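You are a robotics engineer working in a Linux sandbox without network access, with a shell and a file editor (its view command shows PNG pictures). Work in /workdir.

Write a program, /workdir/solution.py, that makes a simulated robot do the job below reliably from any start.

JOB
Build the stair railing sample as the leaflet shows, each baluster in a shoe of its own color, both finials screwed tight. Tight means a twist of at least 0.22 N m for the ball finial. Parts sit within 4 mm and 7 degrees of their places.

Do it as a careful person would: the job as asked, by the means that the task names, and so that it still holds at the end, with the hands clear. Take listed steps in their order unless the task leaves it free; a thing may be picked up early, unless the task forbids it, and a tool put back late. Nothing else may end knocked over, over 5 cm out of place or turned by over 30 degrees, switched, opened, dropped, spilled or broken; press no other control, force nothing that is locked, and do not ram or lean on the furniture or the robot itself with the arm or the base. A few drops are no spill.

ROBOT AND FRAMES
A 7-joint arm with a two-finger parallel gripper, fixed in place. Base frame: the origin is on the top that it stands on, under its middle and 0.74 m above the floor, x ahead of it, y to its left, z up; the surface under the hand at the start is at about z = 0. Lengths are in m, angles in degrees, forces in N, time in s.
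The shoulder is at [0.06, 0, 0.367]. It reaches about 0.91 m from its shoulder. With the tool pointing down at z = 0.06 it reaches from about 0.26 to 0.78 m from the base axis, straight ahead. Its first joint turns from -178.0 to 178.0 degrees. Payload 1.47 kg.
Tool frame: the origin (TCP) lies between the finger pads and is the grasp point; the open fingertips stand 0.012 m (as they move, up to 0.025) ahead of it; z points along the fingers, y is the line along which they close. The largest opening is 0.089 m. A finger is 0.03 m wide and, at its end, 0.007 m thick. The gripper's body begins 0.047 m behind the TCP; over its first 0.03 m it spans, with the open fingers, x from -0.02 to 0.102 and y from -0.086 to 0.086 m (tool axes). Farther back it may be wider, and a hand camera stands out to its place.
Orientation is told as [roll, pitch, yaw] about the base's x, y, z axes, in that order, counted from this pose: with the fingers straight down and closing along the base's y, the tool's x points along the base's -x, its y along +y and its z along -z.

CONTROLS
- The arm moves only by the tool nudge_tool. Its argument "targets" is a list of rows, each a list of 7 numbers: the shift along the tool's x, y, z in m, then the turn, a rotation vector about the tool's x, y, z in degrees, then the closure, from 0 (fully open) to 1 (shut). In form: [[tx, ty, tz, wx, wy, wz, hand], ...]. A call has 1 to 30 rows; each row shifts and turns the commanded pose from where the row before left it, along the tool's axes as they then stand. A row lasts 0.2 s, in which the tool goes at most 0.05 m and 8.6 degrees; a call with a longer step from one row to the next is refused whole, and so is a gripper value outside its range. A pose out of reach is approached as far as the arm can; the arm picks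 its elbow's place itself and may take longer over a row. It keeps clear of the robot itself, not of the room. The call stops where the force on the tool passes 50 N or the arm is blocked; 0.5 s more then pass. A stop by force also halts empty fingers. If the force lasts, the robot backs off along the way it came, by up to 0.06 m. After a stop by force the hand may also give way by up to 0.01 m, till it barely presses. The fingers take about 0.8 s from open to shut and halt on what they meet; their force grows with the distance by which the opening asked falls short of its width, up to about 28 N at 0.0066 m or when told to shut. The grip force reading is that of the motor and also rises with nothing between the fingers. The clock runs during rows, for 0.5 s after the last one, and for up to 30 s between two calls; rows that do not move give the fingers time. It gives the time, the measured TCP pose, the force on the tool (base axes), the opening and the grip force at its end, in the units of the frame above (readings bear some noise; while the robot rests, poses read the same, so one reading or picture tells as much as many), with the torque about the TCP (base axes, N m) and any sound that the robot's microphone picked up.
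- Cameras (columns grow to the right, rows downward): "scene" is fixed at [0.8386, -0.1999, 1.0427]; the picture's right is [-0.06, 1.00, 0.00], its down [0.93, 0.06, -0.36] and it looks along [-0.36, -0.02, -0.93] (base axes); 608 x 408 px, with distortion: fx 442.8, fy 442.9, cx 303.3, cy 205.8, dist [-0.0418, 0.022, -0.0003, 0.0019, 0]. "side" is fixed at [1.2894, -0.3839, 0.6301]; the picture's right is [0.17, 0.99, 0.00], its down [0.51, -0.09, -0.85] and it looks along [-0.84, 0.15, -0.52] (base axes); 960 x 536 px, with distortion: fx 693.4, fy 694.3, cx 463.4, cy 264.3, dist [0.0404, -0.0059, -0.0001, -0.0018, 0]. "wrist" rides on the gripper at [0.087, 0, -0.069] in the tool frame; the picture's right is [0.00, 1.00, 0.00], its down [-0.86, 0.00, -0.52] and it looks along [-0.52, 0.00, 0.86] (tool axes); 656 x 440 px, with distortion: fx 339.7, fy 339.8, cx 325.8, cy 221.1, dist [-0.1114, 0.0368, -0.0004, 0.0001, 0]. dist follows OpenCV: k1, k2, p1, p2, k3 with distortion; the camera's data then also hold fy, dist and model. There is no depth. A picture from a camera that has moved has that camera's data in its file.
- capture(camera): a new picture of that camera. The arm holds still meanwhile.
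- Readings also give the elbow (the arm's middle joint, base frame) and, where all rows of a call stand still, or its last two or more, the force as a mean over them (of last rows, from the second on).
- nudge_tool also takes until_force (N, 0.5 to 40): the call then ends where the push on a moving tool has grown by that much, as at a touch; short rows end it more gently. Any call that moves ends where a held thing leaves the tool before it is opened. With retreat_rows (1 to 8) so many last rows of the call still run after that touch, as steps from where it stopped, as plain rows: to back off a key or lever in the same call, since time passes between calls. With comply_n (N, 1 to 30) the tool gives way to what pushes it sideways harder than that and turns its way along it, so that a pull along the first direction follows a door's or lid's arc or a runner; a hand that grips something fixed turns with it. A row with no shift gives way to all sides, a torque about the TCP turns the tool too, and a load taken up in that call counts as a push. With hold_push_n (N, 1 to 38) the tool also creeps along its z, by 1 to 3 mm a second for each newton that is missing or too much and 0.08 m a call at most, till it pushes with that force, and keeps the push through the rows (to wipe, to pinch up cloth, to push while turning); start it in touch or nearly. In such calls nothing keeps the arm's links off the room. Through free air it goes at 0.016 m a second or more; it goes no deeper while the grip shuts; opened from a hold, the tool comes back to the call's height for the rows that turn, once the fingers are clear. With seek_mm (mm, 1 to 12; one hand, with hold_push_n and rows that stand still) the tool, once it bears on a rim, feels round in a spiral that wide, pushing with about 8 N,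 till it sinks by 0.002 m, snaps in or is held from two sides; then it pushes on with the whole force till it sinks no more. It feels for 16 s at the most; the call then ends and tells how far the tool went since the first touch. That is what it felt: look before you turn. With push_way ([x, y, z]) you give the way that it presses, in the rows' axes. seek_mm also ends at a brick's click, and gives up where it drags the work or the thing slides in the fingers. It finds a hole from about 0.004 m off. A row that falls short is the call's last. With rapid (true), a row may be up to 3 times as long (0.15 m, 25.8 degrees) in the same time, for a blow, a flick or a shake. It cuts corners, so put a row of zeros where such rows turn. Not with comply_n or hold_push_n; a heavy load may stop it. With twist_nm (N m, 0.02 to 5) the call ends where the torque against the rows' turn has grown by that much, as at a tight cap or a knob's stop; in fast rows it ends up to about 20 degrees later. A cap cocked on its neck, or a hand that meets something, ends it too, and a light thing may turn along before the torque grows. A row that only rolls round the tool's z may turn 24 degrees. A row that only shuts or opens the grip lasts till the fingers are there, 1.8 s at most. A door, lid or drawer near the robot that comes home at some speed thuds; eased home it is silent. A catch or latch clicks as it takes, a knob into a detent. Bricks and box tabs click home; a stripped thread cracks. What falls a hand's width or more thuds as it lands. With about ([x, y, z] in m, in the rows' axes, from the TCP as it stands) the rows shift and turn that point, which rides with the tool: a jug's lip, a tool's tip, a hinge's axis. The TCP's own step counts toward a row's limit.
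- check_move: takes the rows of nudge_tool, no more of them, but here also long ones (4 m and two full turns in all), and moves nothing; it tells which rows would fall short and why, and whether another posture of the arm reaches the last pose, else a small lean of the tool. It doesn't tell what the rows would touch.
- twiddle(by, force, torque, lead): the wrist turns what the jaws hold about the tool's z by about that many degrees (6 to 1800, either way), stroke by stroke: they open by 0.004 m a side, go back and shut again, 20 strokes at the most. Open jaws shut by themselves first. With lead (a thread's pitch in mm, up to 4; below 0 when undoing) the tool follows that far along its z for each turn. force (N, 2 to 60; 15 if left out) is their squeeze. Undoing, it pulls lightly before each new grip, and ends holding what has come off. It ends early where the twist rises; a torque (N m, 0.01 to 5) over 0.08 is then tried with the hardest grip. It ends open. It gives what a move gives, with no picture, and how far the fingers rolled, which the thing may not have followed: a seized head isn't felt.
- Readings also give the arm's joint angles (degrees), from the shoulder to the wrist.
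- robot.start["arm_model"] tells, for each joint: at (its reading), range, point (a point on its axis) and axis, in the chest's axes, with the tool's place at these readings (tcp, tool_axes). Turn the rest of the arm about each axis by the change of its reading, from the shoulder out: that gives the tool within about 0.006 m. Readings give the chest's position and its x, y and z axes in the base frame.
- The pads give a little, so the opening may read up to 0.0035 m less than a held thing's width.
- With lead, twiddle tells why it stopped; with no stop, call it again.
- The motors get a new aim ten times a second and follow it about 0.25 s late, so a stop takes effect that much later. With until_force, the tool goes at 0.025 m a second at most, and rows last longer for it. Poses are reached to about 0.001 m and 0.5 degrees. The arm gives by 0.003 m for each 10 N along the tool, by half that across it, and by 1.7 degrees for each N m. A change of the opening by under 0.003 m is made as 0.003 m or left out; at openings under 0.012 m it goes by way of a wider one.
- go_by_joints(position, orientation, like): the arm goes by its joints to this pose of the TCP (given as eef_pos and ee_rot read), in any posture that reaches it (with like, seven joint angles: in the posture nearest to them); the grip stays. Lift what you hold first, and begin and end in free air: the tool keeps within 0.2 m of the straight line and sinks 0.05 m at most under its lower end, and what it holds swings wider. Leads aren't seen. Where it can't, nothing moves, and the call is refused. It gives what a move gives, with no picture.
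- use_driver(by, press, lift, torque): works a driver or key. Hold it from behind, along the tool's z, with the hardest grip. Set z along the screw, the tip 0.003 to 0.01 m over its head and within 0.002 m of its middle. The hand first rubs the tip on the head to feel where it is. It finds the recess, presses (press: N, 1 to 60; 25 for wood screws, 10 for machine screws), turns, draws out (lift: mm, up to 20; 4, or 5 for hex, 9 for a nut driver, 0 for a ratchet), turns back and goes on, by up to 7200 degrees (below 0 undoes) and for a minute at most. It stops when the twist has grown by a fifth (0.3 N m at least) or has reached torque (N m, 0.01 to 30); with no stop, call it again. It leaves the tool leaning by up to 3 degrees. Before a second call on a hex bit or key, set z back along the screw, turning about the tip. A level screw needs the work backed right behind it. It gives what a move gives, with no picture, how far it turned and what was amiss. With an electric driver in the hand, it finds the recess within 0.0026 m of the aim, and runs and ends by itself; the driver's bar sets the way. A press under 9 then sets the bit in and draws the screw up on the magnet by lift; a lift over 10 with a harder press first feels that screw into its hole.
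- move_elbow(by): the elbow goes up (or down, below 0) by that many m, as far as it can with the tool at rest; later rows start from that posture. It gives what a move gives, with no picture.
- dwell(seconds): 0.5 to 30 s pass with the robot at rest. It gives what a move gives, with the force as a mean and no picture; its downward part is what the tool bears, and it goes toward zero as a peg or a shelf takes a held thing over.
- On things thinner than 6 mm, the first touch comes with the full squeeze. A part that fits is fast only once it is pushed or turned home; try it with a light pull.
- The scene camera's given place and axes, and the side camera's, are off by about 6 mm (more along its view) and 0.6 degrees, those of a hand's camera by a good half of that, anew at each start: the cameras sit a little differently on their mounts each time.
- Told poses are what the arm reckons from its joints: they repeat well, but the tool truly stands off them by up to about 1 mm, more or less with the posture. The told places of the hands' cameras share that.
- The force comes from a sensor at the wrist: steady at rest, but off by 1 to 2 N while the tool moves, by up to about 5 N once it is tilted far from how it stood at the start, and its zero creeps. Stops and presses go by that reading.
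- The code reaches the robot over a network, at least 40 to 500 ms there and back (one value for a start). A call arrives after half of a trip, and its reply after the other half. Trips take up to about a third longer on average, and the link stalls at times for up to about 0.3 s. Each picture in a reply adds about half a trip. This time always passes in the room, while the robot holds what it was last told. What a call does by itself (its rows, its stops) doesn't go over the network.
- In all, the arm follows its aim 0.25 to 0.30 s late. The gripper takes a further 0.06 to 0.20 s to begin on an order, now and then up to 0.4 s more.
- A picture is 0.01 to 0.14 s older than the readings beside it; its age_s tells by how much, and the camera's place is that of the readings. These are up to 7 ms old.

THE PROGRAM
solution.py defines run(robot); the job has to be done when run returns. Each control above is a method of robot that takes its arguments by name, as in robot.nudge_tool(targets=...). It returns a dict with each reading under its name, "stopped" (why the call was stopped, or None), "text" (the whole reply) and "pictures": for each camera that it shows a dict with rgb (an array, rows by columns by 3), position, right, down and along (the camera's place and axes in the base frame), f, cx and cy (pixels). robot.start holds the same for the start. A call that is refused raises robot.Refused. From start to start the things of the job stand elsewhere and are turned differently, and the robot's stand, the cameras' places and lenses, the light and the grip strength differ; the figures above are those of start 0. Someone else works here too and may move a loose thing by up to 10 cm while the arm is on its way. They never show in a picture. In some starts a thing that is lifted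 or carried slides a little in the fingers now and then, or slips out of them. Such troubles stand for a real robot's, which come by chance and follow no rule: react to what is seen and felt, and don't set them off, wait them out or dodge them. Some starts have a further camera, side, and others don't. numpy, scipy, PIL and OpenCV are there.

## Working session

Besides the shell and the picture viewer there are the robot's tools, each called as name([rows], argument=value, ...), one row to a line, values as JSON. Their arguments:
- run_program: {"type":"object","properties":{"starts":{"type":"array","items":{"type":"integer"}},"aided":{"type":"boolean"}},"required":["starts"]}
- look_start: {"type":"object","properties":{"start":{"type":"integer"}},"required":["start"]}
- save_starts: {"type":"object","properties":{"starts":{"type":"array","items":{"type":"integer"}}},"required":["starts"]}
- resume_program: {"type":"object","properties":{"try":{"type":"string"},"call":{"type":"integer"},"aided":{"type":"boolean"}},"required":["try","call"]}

Start 0 reads:
time_s: 0.0
eef_pos: [0.4512, -0.1035, 0.3713]
ee_rot: [0.0, 0.0, 0.0]
contact_force: [0.0, 0.0, 0.0]
moment: [0.0, 0.0, 0.0]
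opening: 0.0887
finger_force: 0.0
joint angles: [-100.3, -47.2, 63.4, 121.0, 41.1, 86.1, 129.8]
elbow: [0.1422, 0.1871, 0.5831]
chest position: [0.0001, 0.0001, 0.3667]
chest axes: [[1.0, 0.0003, 0.0], [-0.0003, 1.0, 0.0], [0.0, 0.0, 1.0]]
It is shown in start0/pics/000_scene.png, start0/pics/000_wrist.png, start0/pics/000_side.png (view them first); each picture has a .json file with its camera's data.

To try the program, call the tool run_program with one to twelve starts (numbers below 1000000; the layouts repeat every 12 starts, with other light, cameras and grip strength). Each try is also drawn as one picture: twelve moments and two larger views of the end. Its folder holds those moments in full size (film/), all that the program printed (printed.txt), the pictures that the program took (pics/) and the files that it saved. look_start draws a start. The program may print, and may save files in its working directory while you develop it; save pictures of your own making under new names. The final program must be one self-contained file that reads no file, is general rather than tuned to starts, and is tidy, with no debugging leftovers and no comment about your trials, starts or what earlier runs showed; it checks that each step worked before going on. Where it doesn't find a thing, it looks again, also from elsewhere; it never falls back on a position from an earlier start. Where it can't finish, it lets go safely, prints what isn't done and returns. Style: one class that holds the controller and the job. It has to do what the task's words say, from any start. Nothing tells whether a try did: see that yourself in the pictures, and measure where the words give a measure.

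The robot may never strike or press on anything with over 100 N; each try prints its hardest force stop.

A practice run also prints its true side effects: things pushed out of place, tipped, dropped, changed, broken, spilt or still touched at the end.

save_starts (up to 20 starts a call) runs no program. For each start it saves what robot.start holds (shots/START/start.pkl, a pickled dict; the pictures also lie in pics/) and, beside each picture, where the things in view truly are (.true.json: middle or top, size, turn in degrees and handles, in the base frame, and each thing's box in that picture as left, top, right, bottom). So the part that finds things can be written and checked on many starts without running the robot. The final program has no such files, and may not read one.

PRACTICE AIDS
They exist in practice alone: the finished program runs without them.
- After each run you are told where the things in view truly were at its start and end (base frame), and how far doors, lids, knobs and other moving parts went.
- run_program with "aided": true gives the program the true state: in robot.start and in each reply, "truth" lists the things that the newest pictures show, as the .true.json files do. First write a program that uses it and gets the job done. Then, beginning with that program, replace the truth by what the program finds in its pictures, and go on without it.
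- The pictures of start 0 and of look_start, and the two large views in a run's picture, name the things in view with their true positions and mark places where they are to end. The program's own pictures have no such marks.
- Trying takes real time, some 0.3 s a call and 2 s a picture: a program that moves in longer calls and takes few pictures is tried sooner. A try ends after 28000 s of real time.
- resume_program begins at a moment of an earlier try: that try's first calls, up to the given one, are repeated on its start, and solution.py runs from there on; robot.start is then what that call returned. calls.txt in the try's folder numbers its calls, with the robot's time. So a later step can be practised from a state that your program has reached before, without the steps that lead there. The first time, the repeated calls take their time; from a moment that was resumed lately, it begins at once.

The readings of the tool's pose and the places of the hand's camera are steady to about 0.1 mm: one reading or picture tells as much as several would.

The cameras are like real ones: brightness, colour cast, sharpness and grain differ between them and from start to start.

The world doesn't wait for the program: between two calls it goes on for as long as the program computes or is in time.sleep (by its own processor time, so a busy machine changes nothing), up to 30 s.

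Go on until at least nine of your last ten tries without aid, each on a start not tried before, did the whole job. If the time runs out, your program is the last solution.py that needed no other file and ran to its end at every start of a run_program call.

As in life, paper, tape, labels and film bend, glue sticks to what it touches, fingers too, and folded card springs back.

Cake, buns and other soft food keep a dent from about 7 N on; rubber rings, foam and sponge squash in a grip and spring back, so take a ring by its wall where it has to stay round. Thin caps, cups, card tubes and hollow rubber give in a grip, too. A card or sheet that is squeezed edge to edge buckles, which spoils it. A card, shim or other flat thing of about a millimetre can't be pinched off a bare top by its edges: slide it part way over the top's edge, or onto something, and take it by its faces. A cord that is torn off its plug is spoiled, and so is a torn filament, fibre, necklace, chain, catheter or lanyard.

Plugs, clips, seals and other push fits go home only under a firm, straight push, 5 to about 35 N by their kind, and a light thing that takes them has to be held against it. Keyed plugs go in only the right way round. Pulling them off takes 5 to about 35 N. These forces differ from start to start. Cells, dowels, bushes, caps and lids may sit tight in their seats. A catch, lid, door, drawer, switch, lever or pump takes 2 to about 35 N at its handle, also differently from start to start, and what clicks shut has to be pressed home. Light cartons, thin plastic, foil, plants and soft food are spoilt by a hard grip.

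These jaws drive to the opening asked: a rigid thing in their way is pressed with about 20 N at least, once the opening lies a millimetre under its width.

```bash
cd /workdir; ls -laR . | head -50; cat start0/pics/*.json; nproc; free -g; python3 -c "import cv2, scipy, numpy; print(cv2.__version__, scipy.__version__, numpy.__version__)"; python3 --version
```

```text
.:
total 16
drwxr-xr-x  4 agent agent 4096 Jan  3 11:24 .
drwxr-xr-x 22 root  root  4096 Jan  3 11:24 ..
drwxr-xr-x  2 agent agent 4096 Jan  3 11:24 pics
drwxr-xr-x  3 agent agent 4096 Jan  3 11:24 start0

./pics:
total 8
drwxr-xr-x 2 agent agent 4096 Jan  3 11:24 .
drwxr-xr-x 4 agent agent 4096 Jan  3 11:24 ..

./start0:
total 12
drwxr-xr-x 3 agent agent 4096 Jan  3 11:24 .
drwxr-xr-x 4 agent agent 4096 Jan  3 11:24 ..
drwxr-xr-x 2 agent agent 4096 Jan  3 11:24 pics

./start0/pics:
total 1524
drwxr-xr-x 2 agent agent   4096 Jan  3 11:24 .
drwxr-xr-x 3 agent agent   4096 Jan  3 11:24 ..
-rw-r--r-- 1 agent agent    274 Jan  1  1970 000_scene.json
-rw-r--r-- 1 agent agent 363411 Jan  1  1970 000_scene.png
-rw-r--r-- 1 agent agent    278 Jan  1  1970 000_side.json
-rw-r--r-- 1 agent agent 762267 Jan  1  1970 000_side.png
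-rw-r--r-- 1 agent agent    274 Jan  1  1970 000_wrist.json
-rw-r--r-- 1 agent agent 407450 Jan  1  1970 000_wrist.png
{"position": [0.8386, -0.1999, 1.0427], "right": [-0.0631, 0.998, 0.0], "down": [0.932, 0.0589, -0.3577], "along": [-0.357, -0.0226, -0.9338], "f": 442.8, "cx": 303.3, "cy": 205.8, "fy": 442.9, "dist": [-0.0418, 0.022, -0.0003, 0.0019, 0], "model": "radial", "age_s": 0.095}{"position": [1.2894, -0.3839, 0.6301], "right": [0.1721, 0.9851, 0.0], "down": [0.5147, -0.0899, -0.8526], "along": [-0.8399, 0.1467, -0.5225], "f": 693.4, "cx": 463.4, "cy": 264.3, "fy": 694.3, "dist": [0.0404, -0.0059, -0.0001, -0.0018, 0], "model": "radial", "age_s": 0.084}{"position": [0.3646, -0.1044, 0.4401], "right": [-0.001, 1.0, -0.0003], "down": [0.8569, 0.001, 0.5157], "along": [0.5157, 0.0003, -0.8569], "f": 339.7, "cx": 325.8, "cy": 221.1, "fy": 339.8, "dist": [-0.1114, 0.0368, -0.0004, 0.0001, 0], "model": "radial", "age_s": 0.032}2
               total        used        free      shared  buff/cache   available
Mem:               3           0           3           0           0           3
Swap:              0           0           0
4.12.0 1.16.1 2.3.5
Python 3.13.15
```

View /workdir/start0/pics/000_scene.png

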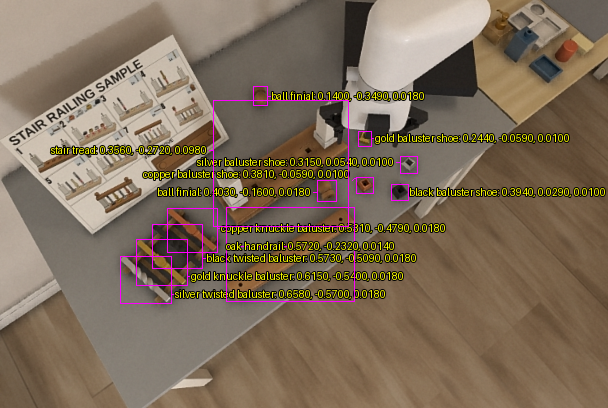

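View /workdir/start0/pics/000_wrist.png

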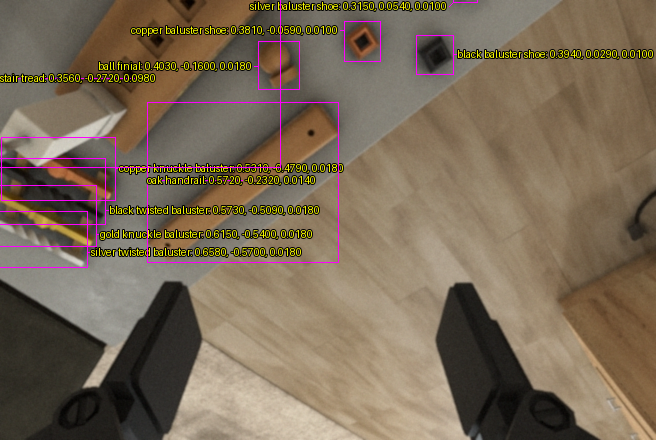

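View /workdir/start0/pics/000_side.png

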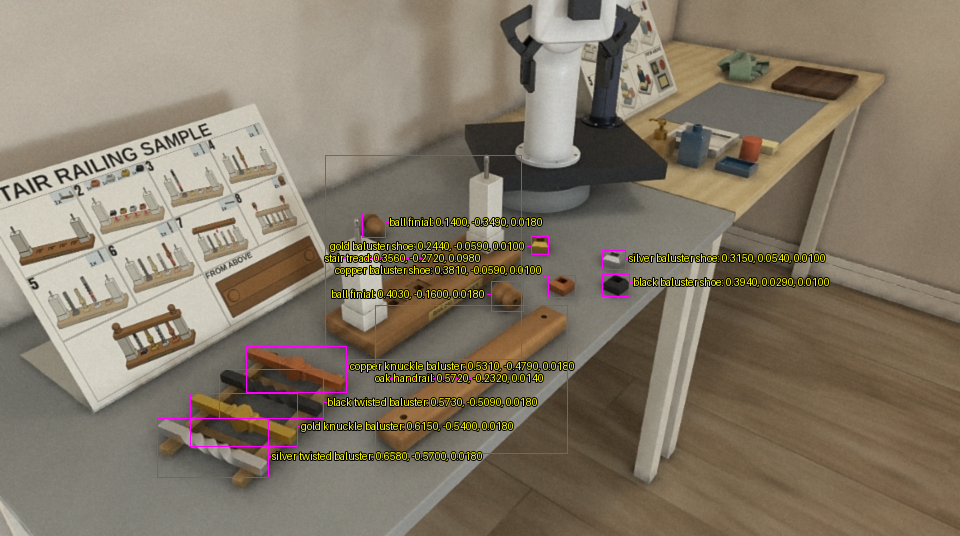

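save_starts(starts=[0,1,2,3,4,5,6,7,8,9,10,11])

```text
shots/0: start.pkl, pics/000_scene.true.json, pics/000_wrist.true.json, pics/000_side.true.json
shots/1: start.pkl, pics/000_scene.true.json, pics/000_wrist.true.json, pics/000_side.true.json
shots/2: start.pkl, pics/000_scene.true.json, pics/000_wrist.true.json, pics/000_side.true.json
shots/3: start.pkl, pics/000_scene.true.json, pics/000_wrist.true.json, pics/000_side.true.json
shots/4: start.pkl, pics/000_scene.true.json, pics/000_wrist.true.json, pics/000_side.true.json
shots/5: start.pkl, pics/000_scene.true.json, pics/000_wrist.true.json, pics/000_side.true.json
shots/6: start.pkl, pics/000_scene.true.json, pics/000_wrist.true.json, pics/000_side.true.json
shots/7: start.pkl, pics/000_scene.true.json, pics/000_wrist.true.json, pics/000_side.true.json
shots/8: start.pkl, pics/000_scene.true.json, pics/000_wrist.true.json, pics/000_side.true.json
shots/9: start.pkl, pics/000_scene.true.json, pics/000_wrist.true.json, pics/000_side.true.json
shots/10: start.pkl, pics/000_scene.true.json, pics/000_wrist.true.json, pics/000_side.true.json
shots/11: start.pkl, pics/000_scene.true.json, pics/000_wrist.true.json, pics/000_side.true.json
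```

```bash
cd /workdir; ls -R shots | head -40; cat shots/0/pics/000_scene.true.json; echo; python3 -c "
import pickle
d=pickle.load(open('shots/0/start.pkl','rb'))
for k,v in d.items():
    if k=='pictures':
        for c,p in v.items():
            print(c,{a:(b.shape if a=='rgb' else b) for a,b in p.items()})
    else: print(k,':',v)
"
```

```text
shots:
0
1
10
11
2
3
4
5
6
7
8
9

shots/0:
pics
start.pkl

shots/0/pics:
000_scene.json
000_scene.png
000_scene.true.json
000_side.json
000_side.png
000_side.true.json
000_wrist.json
000_wrist.png
000_wrist.true.json

shots/1:
pics
start.pkl

shots/1/pics:
000_scene.json
000_scene.png
000_scene.true.json
000_side.json
000_side.png
000_side.true.json
{"time_s": 0.0, "things": [{"name": "black baluster shoe", "centre": [0.394, 0.029, 0.01], "size": [0.03, 0.03, 0.02], "yaw": -143.0, "tilt": 0, "foot_top_z": [0.0, 0.02], "box": [391, 184, 408, 200]}, {"name": "black twisted baluster", "centre": [0.573, -0.509, 0.018], "size": [0.017, 0.017, 0.156], "yaw": 144.0, "tilt": 90, "foot_top_z": [0.01, 0.027], "box": [152, 224, 202, 268]}, {"name": "gold baluster shoe", "centre": [0.244, -0.059, 0.01], "size": [0.03, 0.03, 0.02], "yaw": 163.0, "tilt": 0, "foot_top_z": [0.0, 0.02], "box": [358, 131, 371, 146]}, {"name": "gold knuckle baluster", "centre": [0.615, -0.54, 0.018], "size": [0.023, 0.023, 0.156], "yaw": 144.0, "tilt": 90, "foot_top_z": [0.007, 0.03], "box": [136, 239, 187, 285]}, {"name": "silver baluster shoe", "centre": [0.315, 0.054, 0.01], "size": [0.03, 0.03, 0.02], "yaw": -40.0, "tilt": 0, "foot_top_z": [0.0, 0.02], "box": [400, 156, 417, 173]}, {"name": "silver twisted baluster", "centre": [0.658, -0.57, 0.018], "size": [0.017, 0.017, 0.156], "yaw": 144.0, "tilt": 90, "foot_top_z": [0.01, 0.027], "box": [120, 256, 171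, 303]}, {"name": "copper baluster shoe", "centre": [0.381, -0.059, 0.01], "size": [0.03, 0.03, 0.02], "yaw": -144.0, "tilt": 0, "foot_top_z": [0.0, 0.02], "box": [356, 177, 373, 193]}, {"name": "copper knuckle baluster", "centre": [0.531, -0.479, 0.018], "size": [0.023, 0.023, 0.156], "yaw": 144.0, "tilt": 90, "foot_top_z": [0.007, 0.03], "box": [167, 208, 217, 252]}, {"name": "oak handrail", "centre": [0.572, -0.232, 0.014], "size": [0.34, 0.048, 0.028], "yaw": -52.0, "tilt": 0, "foot_top_z": [0.0, 0.028], "box": [226, 207, 354, 301]}, {"name": "ball finial", "centre": [0.403, -0.16, 0.018], "size": [0.036, 0.036, 0.047], "yaw": 27.0, "tilt": 88, "foot_top_z": [-0.001, 0.036], "box": [317, 180, 336, 201]}, {"name": "ball finial", "centre": [0.14, -0.349, 0.018], "size": [0.036, 0.036, 0.047], "yaw": -165.0, "tilt": 88, "foot_top_z": [-0.001, 0.036], "box": [253, 86, 267, 105]}, {"name": "stair tread", "centre": [0.356, -0.272, 0.098], "size": [0.35, 0.11, 0.195], "yaw": 131.0, "tilt": 0, "foot_top_z": [0.0, 0.195], "box": [213, 100, 348, 226]}]}
stopped : None
text : time_s: 0.0
eef_pos: [0.4512, -0.1035, 0.3713]
ee_rot: [0.0, 0.0, 0.0]
contact_force: [0.0, 0.0, 0.0]
moment: [0.0, 0.0, 0.0]
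opening: 0.0887
finger_force: 0.0
joint angles: [-100.3, -47.2, 63.4, 121.0, 41.1, 86.1, 129.8]
elbow: [0.1422, 0.1871, 0.5831]
chest position: [0.0001, 0.0001, 0.3667]
chest axes: [[1.0, 0.0003, 0.0], [-0.0003, 1.0, 0.0], [0.0, 0.0, 1.0]]
time_s : 0.0
eef_pos : [0.4512, -0.1035, 0.3713]
ee_rot : [0.0, 0.0, 0.0]
contact_force : [0.0, 0.0, 0.0]
moment : [0.0, 0.0, 0.0]
opening : 0.0887
finger_force : 0.0
joint angles : [-100.3, -47.2, 63.4, 121.0, 41.1, 86.1, 129.8]
elbow : [0.1422, 0.1871, 0.5831]
chest position : [0.0001, 0.0001, 0.3667]
chest axes : [[1.0, 0.0003, 0.0], [-0.0003, 1.0, 0.0], [0.0, 0.0, 1.0]]
scene {'position': array([ 0.8386, -0.1999,  1.0427]), 'right': array([-0.0631,  0.998 ,  0.    ]), 'down': array([ 0.932 ,  0.0589, -0.3577]), 'along': array([-0.357 , -0.0226, -0.9338]), 'f': 442.8, 'cx': 303.3, 'cy': 205.8, 'fy': 442.9, 'dist': array([-0.0418,  0.022 , -0.0003,  0.0019,  0.    ]), 'model': 'radial', 'age_s': 0.095, 'rgb': (408, 608, 3)}
wrist {'position': array([ 0.3646, -0.1044,  0.4401]), 'right': array([-1.e-03,  1.e+00, -3.e-04]), 'down': array([0.8569, 0.001 , 0.5157]), 'along': array([ 5.157e-01,  3.000e-04, -8.569e-01]), 'f': 339.7, 'cx': 325.8, 'cy': 221.1, 'fy': 339.8, 'dist': array([-1.114e-01,  3.680e-02, -4.000e-04,  1.000e-04,  0.000e+00]), 'model': 'radial', 'age_s': 0.032, 'rgb': (440, 656, 3)}
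side {'position': array([ 1.2894, -0.3839,  0.6301]), 'right': array([0.1721, 0.9851, 0.    ]), 'down': array([ 0.5147, -0.0899, -0.8526]), 'along': array([-0.8399,  0.1467, -0.5225]), 'f': 693.4, 'cx': 463.4, 'cy': 264.3, 'fy': 694.3, 'dist': array([ 0.0404, -0.0059, -0.0001, -0.0018,  0.    ]), 'model': 'radial', 'age_s': 0.084, 'rgb': (536, 960, 3)}
arm_model : {'at': [-100.33, -47.21, 63.39, 121.03, 41.11, 86.09, 129.82], 'range': [[-175.0, 175.0], [-116.0, 118.0], [-175.0, 175.0], [-3.0, 181.0], [-175.0, 175.0], [-95.0, 178.0], [-175.0, 175.0]], 'point': [[0.06, 0.0, 0.0], [0.06, 0.0, 0.0], [0.0985, 0.2115, 0.1991], [0.1419, 0.1874, 0.2163], [0.4025, -0.0454, 0.2511], [0.4025, -0.0454, 0.2511], [0.4511, -0.1037, 0.1541]], 'axis': [[0.0, 0.0, 1.0], [0.9838, -0.1792, 0.0], [0.1315, 0.722, 0.6793], [0.5496, 0.5172, -0.6561], [0.6391, -0.7661, -0.0685], [0.7678, 0.6406, -0.0001], [-0.0003, 0.0001, -1.0]], 'slides': [False, False, False, False, False, False, False], 'tcp': [0.4511, -0.1037, 0.0043], 'tool_axes': [[-1.0, -0.0003, 0.0003], [-0.0003, 1.0, 0.0001], [-0.0003, 0.0001, -1.0]]}
```

```bash
cd /workdir; mkdir -p dev out; cat > dev/common.py <<'E'
import pickle, json, numpy as np, cv2
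def load(s): return pickle.load(open(f'/workdir/shots/{s}/start.pkl','rb'))
def truth(s):
    T={}
    import glob
    out=[]
    for f in sorted(glob.glob(f'/workdir/shots/{s}/pics/*.true.json')):
        for t in json.load(open(f))['things']:
            if not any(o['name']==t['name'] and o['centre']==t['centre'] for o in out): out.append(t)
    return out
def save(name,rgb): cv2.imwrite('/workdir/out/'+name, cv2.cvtColor(np.ascontiguousarray(rgb),cv2.COLOR_RGB2BGR))
E
cd dev; python3 -c "
from common import *
for s in range(12):
    d=load(s); print('---',s,d['eef_pos'],d['ee_rot'],[ (c,d[c]['rgb'].shape, d[c]['position'].round(2).tolist(), d[c]['f']) for c in ('scene','side','wrist') if c in d])
    for t in truth(s): print('   ',t['name'],t['centre'],t['size'],t['yaw'],t['tilt'],t['foot_top_z'], {k:v for k,v in t.items() if k not in ('name','centre','size','yaw','tilt','foot_top_z','box')})
for k in range(2):
    ims=[load(s)['scene']['rgb'] for s in range(6*k,6*k+6)]
    ims=[cv2.resize(i,(608,408)) for i in ims]
    save(f'scenes{k}.png',np.vstack([np.hstack(ims[:3]),np.hstack(ims[3:])]))
d=load(0)
save('leaf0.png',cv2.resize(d['side']['rgb'][90:420,0:340],None,fx=4,fy=4,interpolation=cv2.INTER_CUBIC))
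"
```

```text
--- 0 [0.4512, -0.1035, 0.3713] [0.0, 0.0, 0.0] []
    black baluster shoe [0.394, 0.029, 0.01] [0.03, 0.03, 0.02] -143.0 0 [0.0, 0.02] {}
    black twisted baluster [0.573, -0.509, 0.018] [0.017, 0.017, 0.156] 144.0 90 [0.01, 0.027] {}
    gold baluster shoe [0.244, -0.059, 0.01] [0.03, 0.03, 0.02] 163.0 0 [0.0, 0.02] {}
    gold knuckle baluster [0.615, -0.54, 0.018] [0.023, 0.023, 0.156] 144.0 90 [0.007, 0.03] {}
    silver baluster shoe [0.315, 0.054, 0.01] [0.03, 0.03, 0.02] -40.0 0 [0.0, 0.02] {}
    silver twisted baluster [0.658, -0.57, 0.018] [0.017, 0.017, 0.156] 144.0 90 [0.01, 0.027] {}
    copper baluster shoe [0.381, -0.059, 0.01] [0.03, 0.03, 0.02] -144.0 0 [0.0, 0.02] {}
    copper knuckle baluster [0.531, -0.479, 0.018] [0.023, 0.023, 0.156] 144.0 90 [0.007, 0.03] {}
    oak handrail [0.572, -0.232, 0.014] [0.34, 0.048, 0.028] -52.0 0 [0.0, 0.028] {}
    ball finial [0.403, -0.16, 0.018] [0.036, 0.036, 0.047] 27.0 88 [-0.001, 0.036] {}
    ball finial [0.14, -0.349, 0.018] [0.036, 0.036, 0.047] -165.0 88 [-0.001, 0.036] {}
    stair tread [0.356, -0.272, 0.098] [0.35, 0.11, 0.195] 131.0 0 [0.0, 0.195] {}
--- 1 [0.433, 0.0459, 0.3234] [0.0, 0.0, 0.0] []
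    black baluster shoe [0.529, -0.011, 0.01] [0.03, 0.03, 0.02] -3.0 0 [0.0, 0.02] {}
    black twisted baluster [0.627, -0.449, 0.018] [0.017, 0.017, 0.156] 151.0 90 [0.01, 0.027] {}
    gold baluster shoe [0.504, 0.044, 0.01] [0.03, 0.03, 0.02] 110.0 0 [0.0, 0.02] {}
    gold knuckle baluster [0.672, -0.474, 0.018] [0.023, 0.023, 0.156] 151.0 90 [0.007, 0.03] {}
    silver baluster shoe [0.198, 0.044, 0.01] [0.03, 0.03, 0.02] 21.0 0 [0.0, 0.02] {}
    silver twisted baluster [0.718, -0.499, 0.018] [0.017, 0.017, 0.156] 151.0 90 [0.01, 0.027] {}
    copper baluster shoe [0.649, -0.094, 0.01] [0.03, 0.03, 0.02] -56.0 0 [0.0, 0.02] {}
    copper knuckle baluster [0.581, -0.424, 0.018] [0.023, 0.023, 0.156] 151.0 90 [0.007, 0.03] {}
    oak handrail [0.544, -0.138, 0.014] [0.34, 0.048, 0.028] 128.0 0 [0.0, 0.028] {}
    ball finial [0.379, 0.129, 0.018] [0.036, 0.036, 0.047] 135.0 88 [-0.001, 0.036] {}
    ball finial [0.295, -0.311, 0.018] [0.036, 0.036, 0.047] -61.0 88 [-0.001, 0.036] {}
    stair tread [0.453, -0.217, 0.098] [0.35, 0.11, 0.195] 133.0 0 [0.0, 0.195] {}
--- 2 [0.388, -0.1856, 0.3597] [0.0, 0.0, 0.0] []
    black baluster shoe [0.299, 0.154, 0.01] [0.03, 0.03, 0.02] -21.0 0 [0.0, 0.02] {}
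    black twisted baluster [0.671, -0.425, 0.018] [0.017, 0.017, 0.156] 175.0 90 [0.01, 0.027] {}
    gold baluster shoe [0.373, 0.099, 0.01] [0.03, 0.03, 0.02] -49.0 0 [0.0, 0.02] {}
    gold knuckle baluster [0.723, -0.429, 0.018] [0.023, 0.023, 0.156] 175.0 90 [0.007, 0.03] {}
    silver baluster shoe [0.334, 0.017, 0.01] [0.03, 0.03, 0.02] -114.0 0 [0.0, 0.02] {}
    silver twisted baluster [0.775, -0.433, 0.018] [0.017, 0.017, 0.156] 175.0 90 [0.01, 0.027] {}
    copper baluster shoe [0.249, 0.087, 0.01] [0.03, 0.03, 0.02] 72.0 0 [0.0, 0.02] {}
    copper knuckle baluster [0.62, -0.421, 0.018] [0.023, 0.023, 0.156] 175.0 90 [0.007, 0.03] {}
    oak handrail [0.551, -0.017, 0.014] [0.34, 0.048, 0.028] -57.0 0 [0.0, 0.028] {}
    ball finial [0.198, 0.203, 0.018] [0.036, 0.036, 0.047] 89.0 88 [-0.001, 0.036] {}
    ball finial [0.236, -0.116, 0.018] [0.036, 0.036, 0.047] 75.0 88 [-0.001, 0.036] {}
    stair tread [0.457, -0.174, 0.098] [0.35, 0.11, 0.195] 137.0 0 [0.0, 0.195] {}
--- 3 [0.3943, 0.2481, 0.378] [0.0, -0.1, 0.0] []
    black baluster shoe [0.427, 0.128, 0.01] [0.03, 0.03, 0.02] 135.0 0 [0.0, 0.02] {}
    black twisted baluster [0.701, -0.384, 0.018] [0.017, 0.017, 0.156] 113.0 90 [0.01, 0.027] {}
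    gold baluster shoe [0.331, 0.199, 0.01] [0.03, 0.03, 0.02] 160.0 0 [0.0, 0.02] {}
    gold knuckle baluster [0.721, -0.432, 0.018] [0.023, 0.023, 0.156] 113.0 90 [0.007, 0.03] {}
    silver baluster shoe [0.554, -0.025, 0.01] [0.03, 0.03, 0.02] -143.0 0 [0.0, 0.02] {}
    silver twisted baluster [0.741, -0.48, 0.018] [0.017, 0.017, 0.156] 113.0 90 [0.01, 0.027] {}
    copper baluster shoe [0.471, 0.044, 0.01] [0.03, 0.03, 0.02] -18.0 0 [0.0, 0.02] {}
    copper knuckle baluster [0.681, -0.336, 0.018] [0.023, 0.023, 0.156] 113.0 90 [0.007, 0.03] {}
    oak handrail [0.548, -0.113, 0.014] [0.34, 0.048, 0.028] 138.0 0 [0.0, 0.028] {}
    ball finial [0.254, -0.166, 0.018] [0.036, 0.036, 0.047] 19.0 88 [-0.001, 0.036] {}
    ball finial [0.223, 0.084, 0.018] [0.036, 0.036, 0.047] 95.0 88 [-0.001, 0.036] {}
--- 4 [0.3667, -0.3214, 0.3213] [0.0, -0.1, 0.0] []
    black baluster shoe [0.204, 0.076, 0.01] [0.03, 0.03, 0.02] -95.0 0 [0.0, 0.02] {}
    black twisted baluster [0.595, -0.511, 0.018] [0.017, 0.017, 0.156] 104.0 90 [0.01, 0.027] {}
    gold baluster shoe [0.231, -0.068, 0.01] [0.03, 0.03, 0.02] -166.0 0 [0.0, 0.02] {}
    gold knuckle baluster [0.607, -0.561, 0.018] [0.023, 0.023, 0.156] 104.0 90 [0.007, 0.03] {}
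    silver baluster shoe [0.372, -0.017, 0.01] [0.03, 0.03, 0.02] 97.0 0 [0.0, 0.02] {}
    silver twisted baluster [0.62, -0.612, 0.018] [0.017, 0.017, 0.156] 104.0 90 [0.01, 0.027] {}
    copper baluster shoe [0.364, 0.128, 0.01] [0.03, 0.03, 0.02] -5.0 0 [0.0, 0.02] {}
    copper knuckle baluster [0.583, -0.46, 0.018] [0.023, 0.023, 0.156] 104.0 90 [0.007, 0.03] {}
    oak handrail [0.581, -0.206, 0.014] [0.34, 0.048, 0.028] 127.0 0 [0.0, 0.028] {}
    ball finial [0.248, -0.279, 0.018] [0.036, 0.036, 0.047] 114.0 88 [-0.001, 0.036] {}
    ball finial [0.187, -0.336, 0.018] [0.036, 0.036, 0.047] 24.0 88 [-0.001, 0.036] {}
    stair tread [0.4, -0.227, 0.098] [0.35, 0.11, 0.195] 130.0 0 [0.0, 0.195] {}
    railing leaflet [0.355, -0.623, 0.133] [0.42, 0.193, 0.265] 135.0 0 [0.0, 0.265] {}
    baluster rest [0.601, -0.536, 0.006] [0.2, 0.124, 0.012] 104.0 0 [0.0, 0.012] {}
--- 5 [0.4754, -0.2428, 0.2959] [0.0, 0.0, 0.0] []
    black baluster shoe [0.335, 0.115, 0.01] [0.03, 0.03, 0.02] -101.0 0 [0.0, 0.02] {}
    black twisted baluster [0.584, -0.488, 0.018] [0.017, 0.017, 0.156] 157.0 90 [0.01, 0.027] {}
    gold baluster shoe [0.162, -0.306, 0.01] [0.03, 0.03, 0.02] 10.0 0 [0.0, 0.02] {}
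    gold knuckle baluster [0.632, -0.508, 0.018] [0.023, 0.023, 0.156] 157.0 90 [0.007, 0.03] {}
    silver baluster shoe [0.325, 0.043, 0.01] [0.03, 0.03, 0.02] 8.0 0 [0.0, 0.02] {}
    silver twisted baluster [0.68, -0.528, 0.018] [0.017, 0.017, 0.156] 157.0 90 [0.01, 0.027] {}
    copper baluster shoe [0.217, -0.215, 0.01] [0.03, 0.03, 0.02] 141.0 0 [0.0, 0.02] {}
    copper knuckle baluster [0.536, -0.468, 0.018] [0.023, 0.023, 0.156] 157.0 90 [0.007, 0.03] {}
    oak handrail [0.482, -0.121, 0.014] [0.34, 0.048, 0.028] 148.0 0 [0.0, 0.028] {}
    ball finial [0.206, -0.014, 0.018] [0.036, 0.036, 0.047] 45.0 88 [-0.001, 0.036] {}
    ball finial [0.249, 0.135, 0.018] [0.036, 0.036, 0.047] -13.0 88 [-0.001, 0.036] {}
    stair tread [0.401, -0.255, 0.098] [0.35, 0.11, 0.195] 136.0 0 [0.0, 0.195] {}
    baluster rest [0.608, -0.498, 0.006] [0.2, 0.124, 0.012] 157.0 0 [0.0, 0.012] {}
    railing leaflet [0.338, -0.586, 0.133] [0.42, 0.193, 0.265] 128.0 0 [0.0, 0.265] {}
--- 6 [0.4563, -0.0782, 0.3201] [0.0, 0.0, 0.0] []
    black baluster shoe [0.173, 0.105, 0.01] [0.03, 0.03, 0.02] 140.0 0 [0.0, 0.02] {}
    black twisted baluster [0.632, -0.387, 0.018] [0.017, 0.017, 0.156] 134.0 90 [0.01, 0.027] {}
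    gold baluster shoe [0.434, 0.1, 0.01] [0.03, 0.03, 0.02] 33.0 0 [0.0, 0.02] {}
    gold knuckle baluster [0.669, -0.425, 0.018] [0.023, 0.023, 0.156] 134.0 90 [0.007, 0.03] {}
    silver baluster shoe [0.462, -0.017, 0.01] [0.03, 0.03, 0.02] 3.0 0 [0.0, 0.02] {}
    silver twisted baluster [0.705, -0.462, 0.018] [0.017, 0.017, 0.156] 134.0 90 [0.01, 0.027] {}
    copper baluster shoe [0.523, 0.026, 0.01] [0.03, 0.03, 0.02] 62.0 0 [0.0, 0.02] {}
    copper knuckle baluster [0.596, -0.35, 0.018] [0.023, 0.023, 0.156] 134.0 90 [0.007, 0.03] {}
    oak handrail [0.401, -0.243, 0.014] [0.34, 0.048, 0.028] -40.0 0 [0.0, 0.028] {}
    ball finial [0.313, 0.043, 0.018] [0.036, 0.036, 0.047] -146.0 88 [-0.001, 0.036] {}
    ball finial [0.4, 0.156, 0.018] [0.036, 0.036, 0.047] -143.0 88 [-0.001, 0.036] {}
    stair tread [0.442, -0.153, 0.098] [0.35, 0.11, 0.195] 139.0 0 [0.0, 0.195] {}
--- 7 [0.416, 0.2017, 0.3693] [0.0, -0.1, 0.1] []
    black baluster shoe [0.24, 0.14, 0.01] [0.03, 0.03, 0.02] 10.0 0 [0.0, 0.02] {}
    black twisted baluster [0.617, -0.476, 0.018] [0.017, 0.017, 0.156] 156.0 90 [0.01, 0.027] {}
    gold baluster shoe [0.307, -0.035, 0.01] [0.03, 0.03, 0.02] 158.0 0 [0.0, 0.02] {}
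    gold knuckle baluster [0.664, -0.497, 0.018] [0.023, 0.023, 0.156] 156.0 90 [0.007, 0.03] {}
    silver baluster shoe [0.406, 0.013, 0.01] [0.03, 0.03, 0.02] -26.0 0 [0.0, 0.02] {}
    silver twisted baluster [0.712, -0.519, 0.018] [0.017, 0.017, 0.156] 156.0 90 [0.01, 0.027] {}
    copper baluster shoe [0.175, -0.073, 0.01] [0.03, 0.03, 0.02] -97.0 0 [0.0, 0.02] {}
    copper knuckle baluster [0.569, -0.455, 0.018] [0.023, 0.023, 0.156] 156.0 90 [0.007, 0.03] {}
    oak handrail [0.566, -0.198, 0.014] [0.34, 0.048, 0.028] -43.0 0 [0.0, 0.028] {}
    ball finial [0.286, 0.047, 0.018] [0.036, 0.036, 0.047] 169.0 88 [-0.001, 0.036] {}
    ball finial [0.116, -0.215, 0.018] [0.036, 0.036, 0.047] 89.0 88 [-0.001, 0.036] {}
--- 8 [0.4608, 0.047, 0.3205] [0.0, -0.1, 0.1] []
    black baluster shoe [0.04, 0.3, 0.01] [0.03, 0.03, 0.02] -37.0 0 [0.0, 0.02] {}
    black twisted baluster [0.733, 0.23, 0.018] [0.017, 0.017, 0.156] 176.0 90 [0.01, 0.027] {}
    gold baluster shoe [0.294, 0.325, 0.01] [0.03, 0.03, 0.02] 67.0 0 [0.0, 0.02] {}
    gold knuckle baluster [0.785, 0.227, 0.018] [0.023, 0.023, 0.156] 176.0 90 [0.007, 0.03] {}
    silver baluster shoe [0.201, 0.198, 0.01] [0.03, 0.03, 0.02] 8.0 0 [0.0, 0.02] {}
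    silver twisted baluster [0.837, 0.224, 0.018] [0.017, 0.017, 0.156] 176.0 90 [0.01, 0.027] {}
    copper baluster shoe [0.103, 0.281, 0.01] [0.03, 0.03, 0.02] -107.0 0 [0.0, 0.02] {}
    copper knuckle baluster [0.682, 0.234, 0.018] [0.023, 0.023, 0.156] 176.0 90 [0.007, 0.03] {}
    oak handrail [0.517, 0.349, 0.014] [0.34, 0.048, 0.028] 2.0 0 [0.0, 0.028] {}
    ball finial [0.151, 0.182, 0.018] [0.036, 0.036, 0.047] -79.0 88 [-0.001, 0.036] {}
    ball finial [0.38, -0.041, 0.018] [0.036, 0.036, 0.047] 104.0 88 [-0.001, 0.036] {}
    stair tread [0.446, 0.159, 0.098] [0.35, 0.11, 0.195] -174.0 0 [0.0, 0.195] {}
    railing leaflet [0.768, -0.108, 0.133] [0.42, 0.193, 0.265] -170.0 0 [0.0, 0.265] {}
--- 9 [0.2571, -0.3585, 0.334] [0.0, 0.0, 0.0] []
    black baluster shoe [0.345, -0.042, 0.01] [0.03, 0.03, 0.02] 66.0 0 [0.0, 0.02] {}
    black twisted baluster [0.14, -0.666, 0.018] [0.017, 0.017, 0.156] 92.0 90 [0.01, 0.027] {}
    gold baluster shoe [0.238, -0.116, 0.01] [0.03, 0.03, 0.02] 42.0 0 [0.0, 0.02] {}
    gold knuckle baluster [0.141, -0.717, 0.018] [0.023, 0.023, 0.156] 92.0 90 [0.007, 0.03] {}
    silver baluster shoe [0.327, -0.226, 0.01] [0.03, 0.03, 0.02] 173.0 0 [0.0, 0.02] {}
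    silver twisted baluster [0.143, -0.769, 0.018] [0.017, 0.017, 0.156] 92.0 90 [0.01, 0.027] {}
    copper baluster shoe [0.387, -0.167, 0.01] [0.03, 0.03, 0.02] -80.0 0 [0.0, 0.02] {}
    copper knuckle baluster [0.139, -0.614, 0.018] [0.023, 0.023, 0.156] 92.0 90 [0.007, 0.03] {}
    oak handrail [0.401, -0.498, 0.014] [0.34, 0.048, 0.028] -100.0 0 [0.0, 0.028] {}
    ball finial [0.041, -0.326, 0.018] [0.036, 0.036, 0.047] 45.0 88 [-0.001, 0.036] {}
    ball finial [0.18, 0.09, 0.018] [0.036, 0.036, 0.047] 88.0 88 [-0.001, 0.036] {}
    stair tread [0.19, -0.341, 0.098] [0.35, 0.11, 0.195] 94.0 0 [0.0, 0.195] {}
--- 10 [0.1946, -0.3647, 0.2882] [0.0, 0.0, 0.0] []
    black baluster shoe [0.296, -0.251, 0.01] [0.03, 0.03, 0.02] -6.0 0 [0.0, 0.02] {}
    black twisted baluster [-0.139, -0.448, 0.018] [0.017, 0.017, 0.156] 12.0 90 [0.01, 0.027] {}
    gold baluster shoe [0.375, -0.049, 0.01] [0.03, 0.03, 0.02] -101.0 0 [0.0, 0.02] {}
    gold knuckle baluster [-0.19, -0.459, 0.018] [0.023, 0.023, 0.156] 12.0 90 [0.007, 0.03] {}
    silver baluster shoe [0.288, 0.078, 0.01] [0.03, 0.03, 0.02] -78.0 0 [0.0, 0.02] {}
    silver twisted baluster [-0.241, -0.47, 0.018] [0.017, 0.017, 0.156] 12.0 90 [0.01, 0.027] {}
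    copper baluster shoe [0.379, -0.14, 0.01] [0.03, 0.03, 0.02] -27.0 0 [0.0, 0.02] {}
    copper knuckle baluster [-0.089, -0.437, 0.018] [0.023, 0.023, 0.156] 12.0 90 [0.007, 0.03] {}
    oak handrail [0.163, -0.291, 0.014] [0.34, 0.048, 0.028] 51.0 0 [0.0, 0.028] {}
    ball finial [0.182, 0.061, 0.018] [0.036, 0.036, 0.047] -90.0 88 [-0.001, 0.036] {}
    ball finial [0.367, 0.055, 0.018] [0.036, 0.036, 0.047] -147.0 88 [-0.001, 0.036] {}
    stair tread [0.082, -0.181, 0.098] [0.35, 0.11, 0.195] 49.0 0 [0.0, 0.195] {}
--- 11 [0.3864, 0.2553, 0.3618] [-0.2, 0.2, 0.0] []
    black baluster shoe [-0.006, 0.261, 0.01] [0.03, 0.03, 0.02] 25.0 0 [0.0, 0.02] {}
    black twisted baluster [0.744, 0.272, 0.018] [0.017, 0.017, 0.156] 150.0 90 [0.01, 0.027] {}
    gold baluster shoe [0.207, 0.129, 0.01] [0.03, 0.03, 0.02] 117.0 0 [0.0, 0.02] {}
    gold knuckle baluster [0.789, 0.246, 0.018] [0.023, 0.023, 0.156] 150.0 90 [0.007, 0.03] {}
    silver baluster shoe [0.373, 0.411, 0.01] [0.03, 0.03, 0.02] 59.0 0 [0.0, 0.02] {}
    silver twisted baluster [0.834, 0.221, 0.018] [0.017, 0.017, 0.156] 150.0 90 [0.01, 0.027] {}
    copper baluster shoe [0.182, 0.297, 0.01] [0.03, 0.03, 0.02] -117.0 0 [0.0, 0.02] {}
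    copper knuckle baluster [0.699, 0.298, 0.018] [0.023, 0.023, 0.156] 150.0 90 [0.007, 0.03] {}
    oak handrail [0.386, 0.349, 0.014] [0.34, 0.048, 0.028] -175.0 0 [0.0, 0.028] {}
    ball finial [0.089, 0.373, 0.018] [0.036, 0.036, 0.047] 151.0 88 [-0.001, 0.036] {}
    ball finial [0.197, 0.229, 0.018] [0.036, 0.036, 0.047] -105.0 88 [-0.001, 0.036] {}
    stair tread [0.436, 0.205, 0.098] [0.35, 0.11, 0.195] -175.0 0 [0.0, 0.195] {}Traceback (most recent call last):
  File "<string>", line 7, in <module>
    ims=[load(s)['scene']['rgb'] for s in range(6*k,6*k+6)]
         ~~~~~~~^^^^^^^^^
KeyError: 'scene'
```

View /workdir/out/leaf0.png

```text
The path /workdir/out/leaf0.png does not exist. Please provide a valid path.
```

View /workdir/out/scenes0.png

```text
The path /workdir/out/scenes0.png does not exist. Please provide a valid path.
```

View /workdir/out/scenes1.png

```text
The path /workdir/out/scenes1.png does not exist. Please provide a valid path.
```

```bash
cd /workdir/dev; python3 -c "
from common import *
for s in range(12):
    d=load(s)['pictures']; print('---',s,[ (c,d[c]['rgb'].shape, d[c]['position'].round(2).tolist(), d[c]['f']) for c in ('scene','side','wrist') if c in d])
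for k in range(2):
    ims=[load(s)['pictures']['scene']['rgb'] for s in range(6*k,6*k+6)]
    ims=[cv2.resize(i,(608,408)) for i in ims]
    save(f'scenes{k}.png',np.vstack([np.hstack(ims[:3]),np.hstack(ims[3:])]))
d=load(0)['pictures']
save('leaf0.png',cv2.resize(d['side']['rgb'][90:420,0:340],None,fx=4,fy=4,interpolation=cv2.INTER_CUBIC))
"
```

```text
--- 0 [('scene', (408, 608, 3), [0.84, -0.2, 1.04], 442.8), ('side', (536, 960, 3), [1.29, -0.38, 0.63], 693.4), ('wrist', (440, 656, 3), [0.36, -0.1, 0.44], 339.7)]
--- 1 [('scene', (408, 608, 3), [0.83, -0.14, 1.18], 504.9), ('side', (536, 960, 3), [1.6, -0.5, 1.05], 725.5), ('wrist', (440, 656, 3), [0.35, 0.05, 0.39], 339.7)]
--- 2 [('scene', (408, 608, 3), [0.63, 0.05, 1.16], 451.6), ('side', (536, 960, 3), [1.32, -0.21, 0.76], 678.1), ('wrist', (440, 656, 3), [0.3, -0.19, 0.43], 339.7)]
--- 3 [('scene', (408, 608, 3), [0.76, 0.02, 1.16], 464.6), ('side', (536, 960, 3), [1.24, -0.29, 0.91], 659.4), ('wrist', (440, 656, 3), [0.31, 0.25, 0.45], 339.7)]
--- 4 [('scene', (408, 608, 3), [0.72, -0.0, 1.12], 470.3), ('side', (536, 960, 3), [0.22, 0.49, 0.81], 583.2), ('wrist', (440, 656, 3), [0.28, -0.32, 0.39], 339.7)]
--- 5 [('scene', (408, 608, 3), [0.73, 0.09, 1.44], 517.9), ('side', (536, 960, 3), [1.52, -0.5, 0.9], 725.5), ('wrist', (440, 656, 3), [0.39, -0.24, 0.36], 339.7)]
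--- 6 [('scene', (408, 608, 3), [0.76, 0.13, 1.16], 488.5), ('side', (536, 960, 3), [1.16, -0.44, 0.93], 644.5), ('wrist', (440, 656, 3), [0.37, -0.08, 0.39], 339.7)]
--- 7 [('scene', (408, 608, 3), [0.73, -0.17, 1.13], 429.6), ('side', (536, 960, 3), [1.59, -0.52, 1.46], 725.5), ('wrist', (440, 656, 3), [0.33, 0.2, 0.44], 339.7)]
--- 8 [('scene', (408, 608, 3), [0.76, 0.47, 1.11], 438.2), ('side', (536, 960, 3), [-0.17, 0.47, 0.94], 489.3), ('wrist', (440, 656, 3), [0.37, 0.05, 0.39], 339.7)]
--- 9 [('scene', (408, 608, 3), [0.67, 0.05, 1.47], 479.4), ('side', (536, 960, 3), [0.74, -0.85, 0.97], 725.5), ('wrist', (440, 656, 3), [0.17, -0.36, 0.4], 339.7)]
--- 10 [('scene', (408, 608, 3), [0.37, -0.28, 1.16], 323.7), ('side', (536, 960, 3), [0.84, -0.01, 0.83], 606.1), ('wrist', (440, 656, 3), [0.11, -0.37, 0.36], 339.7)]
--- 11 [('scene', (408, 608, 3), [0.36, 0.5, 1.14], 473.1), ('side', (536, 960, 3), [-0.29, 0.49, 0.82], 643.7), ('wrist', (440, 656, 3), [0.3, 0.25, 0.43], 339.7)]
```

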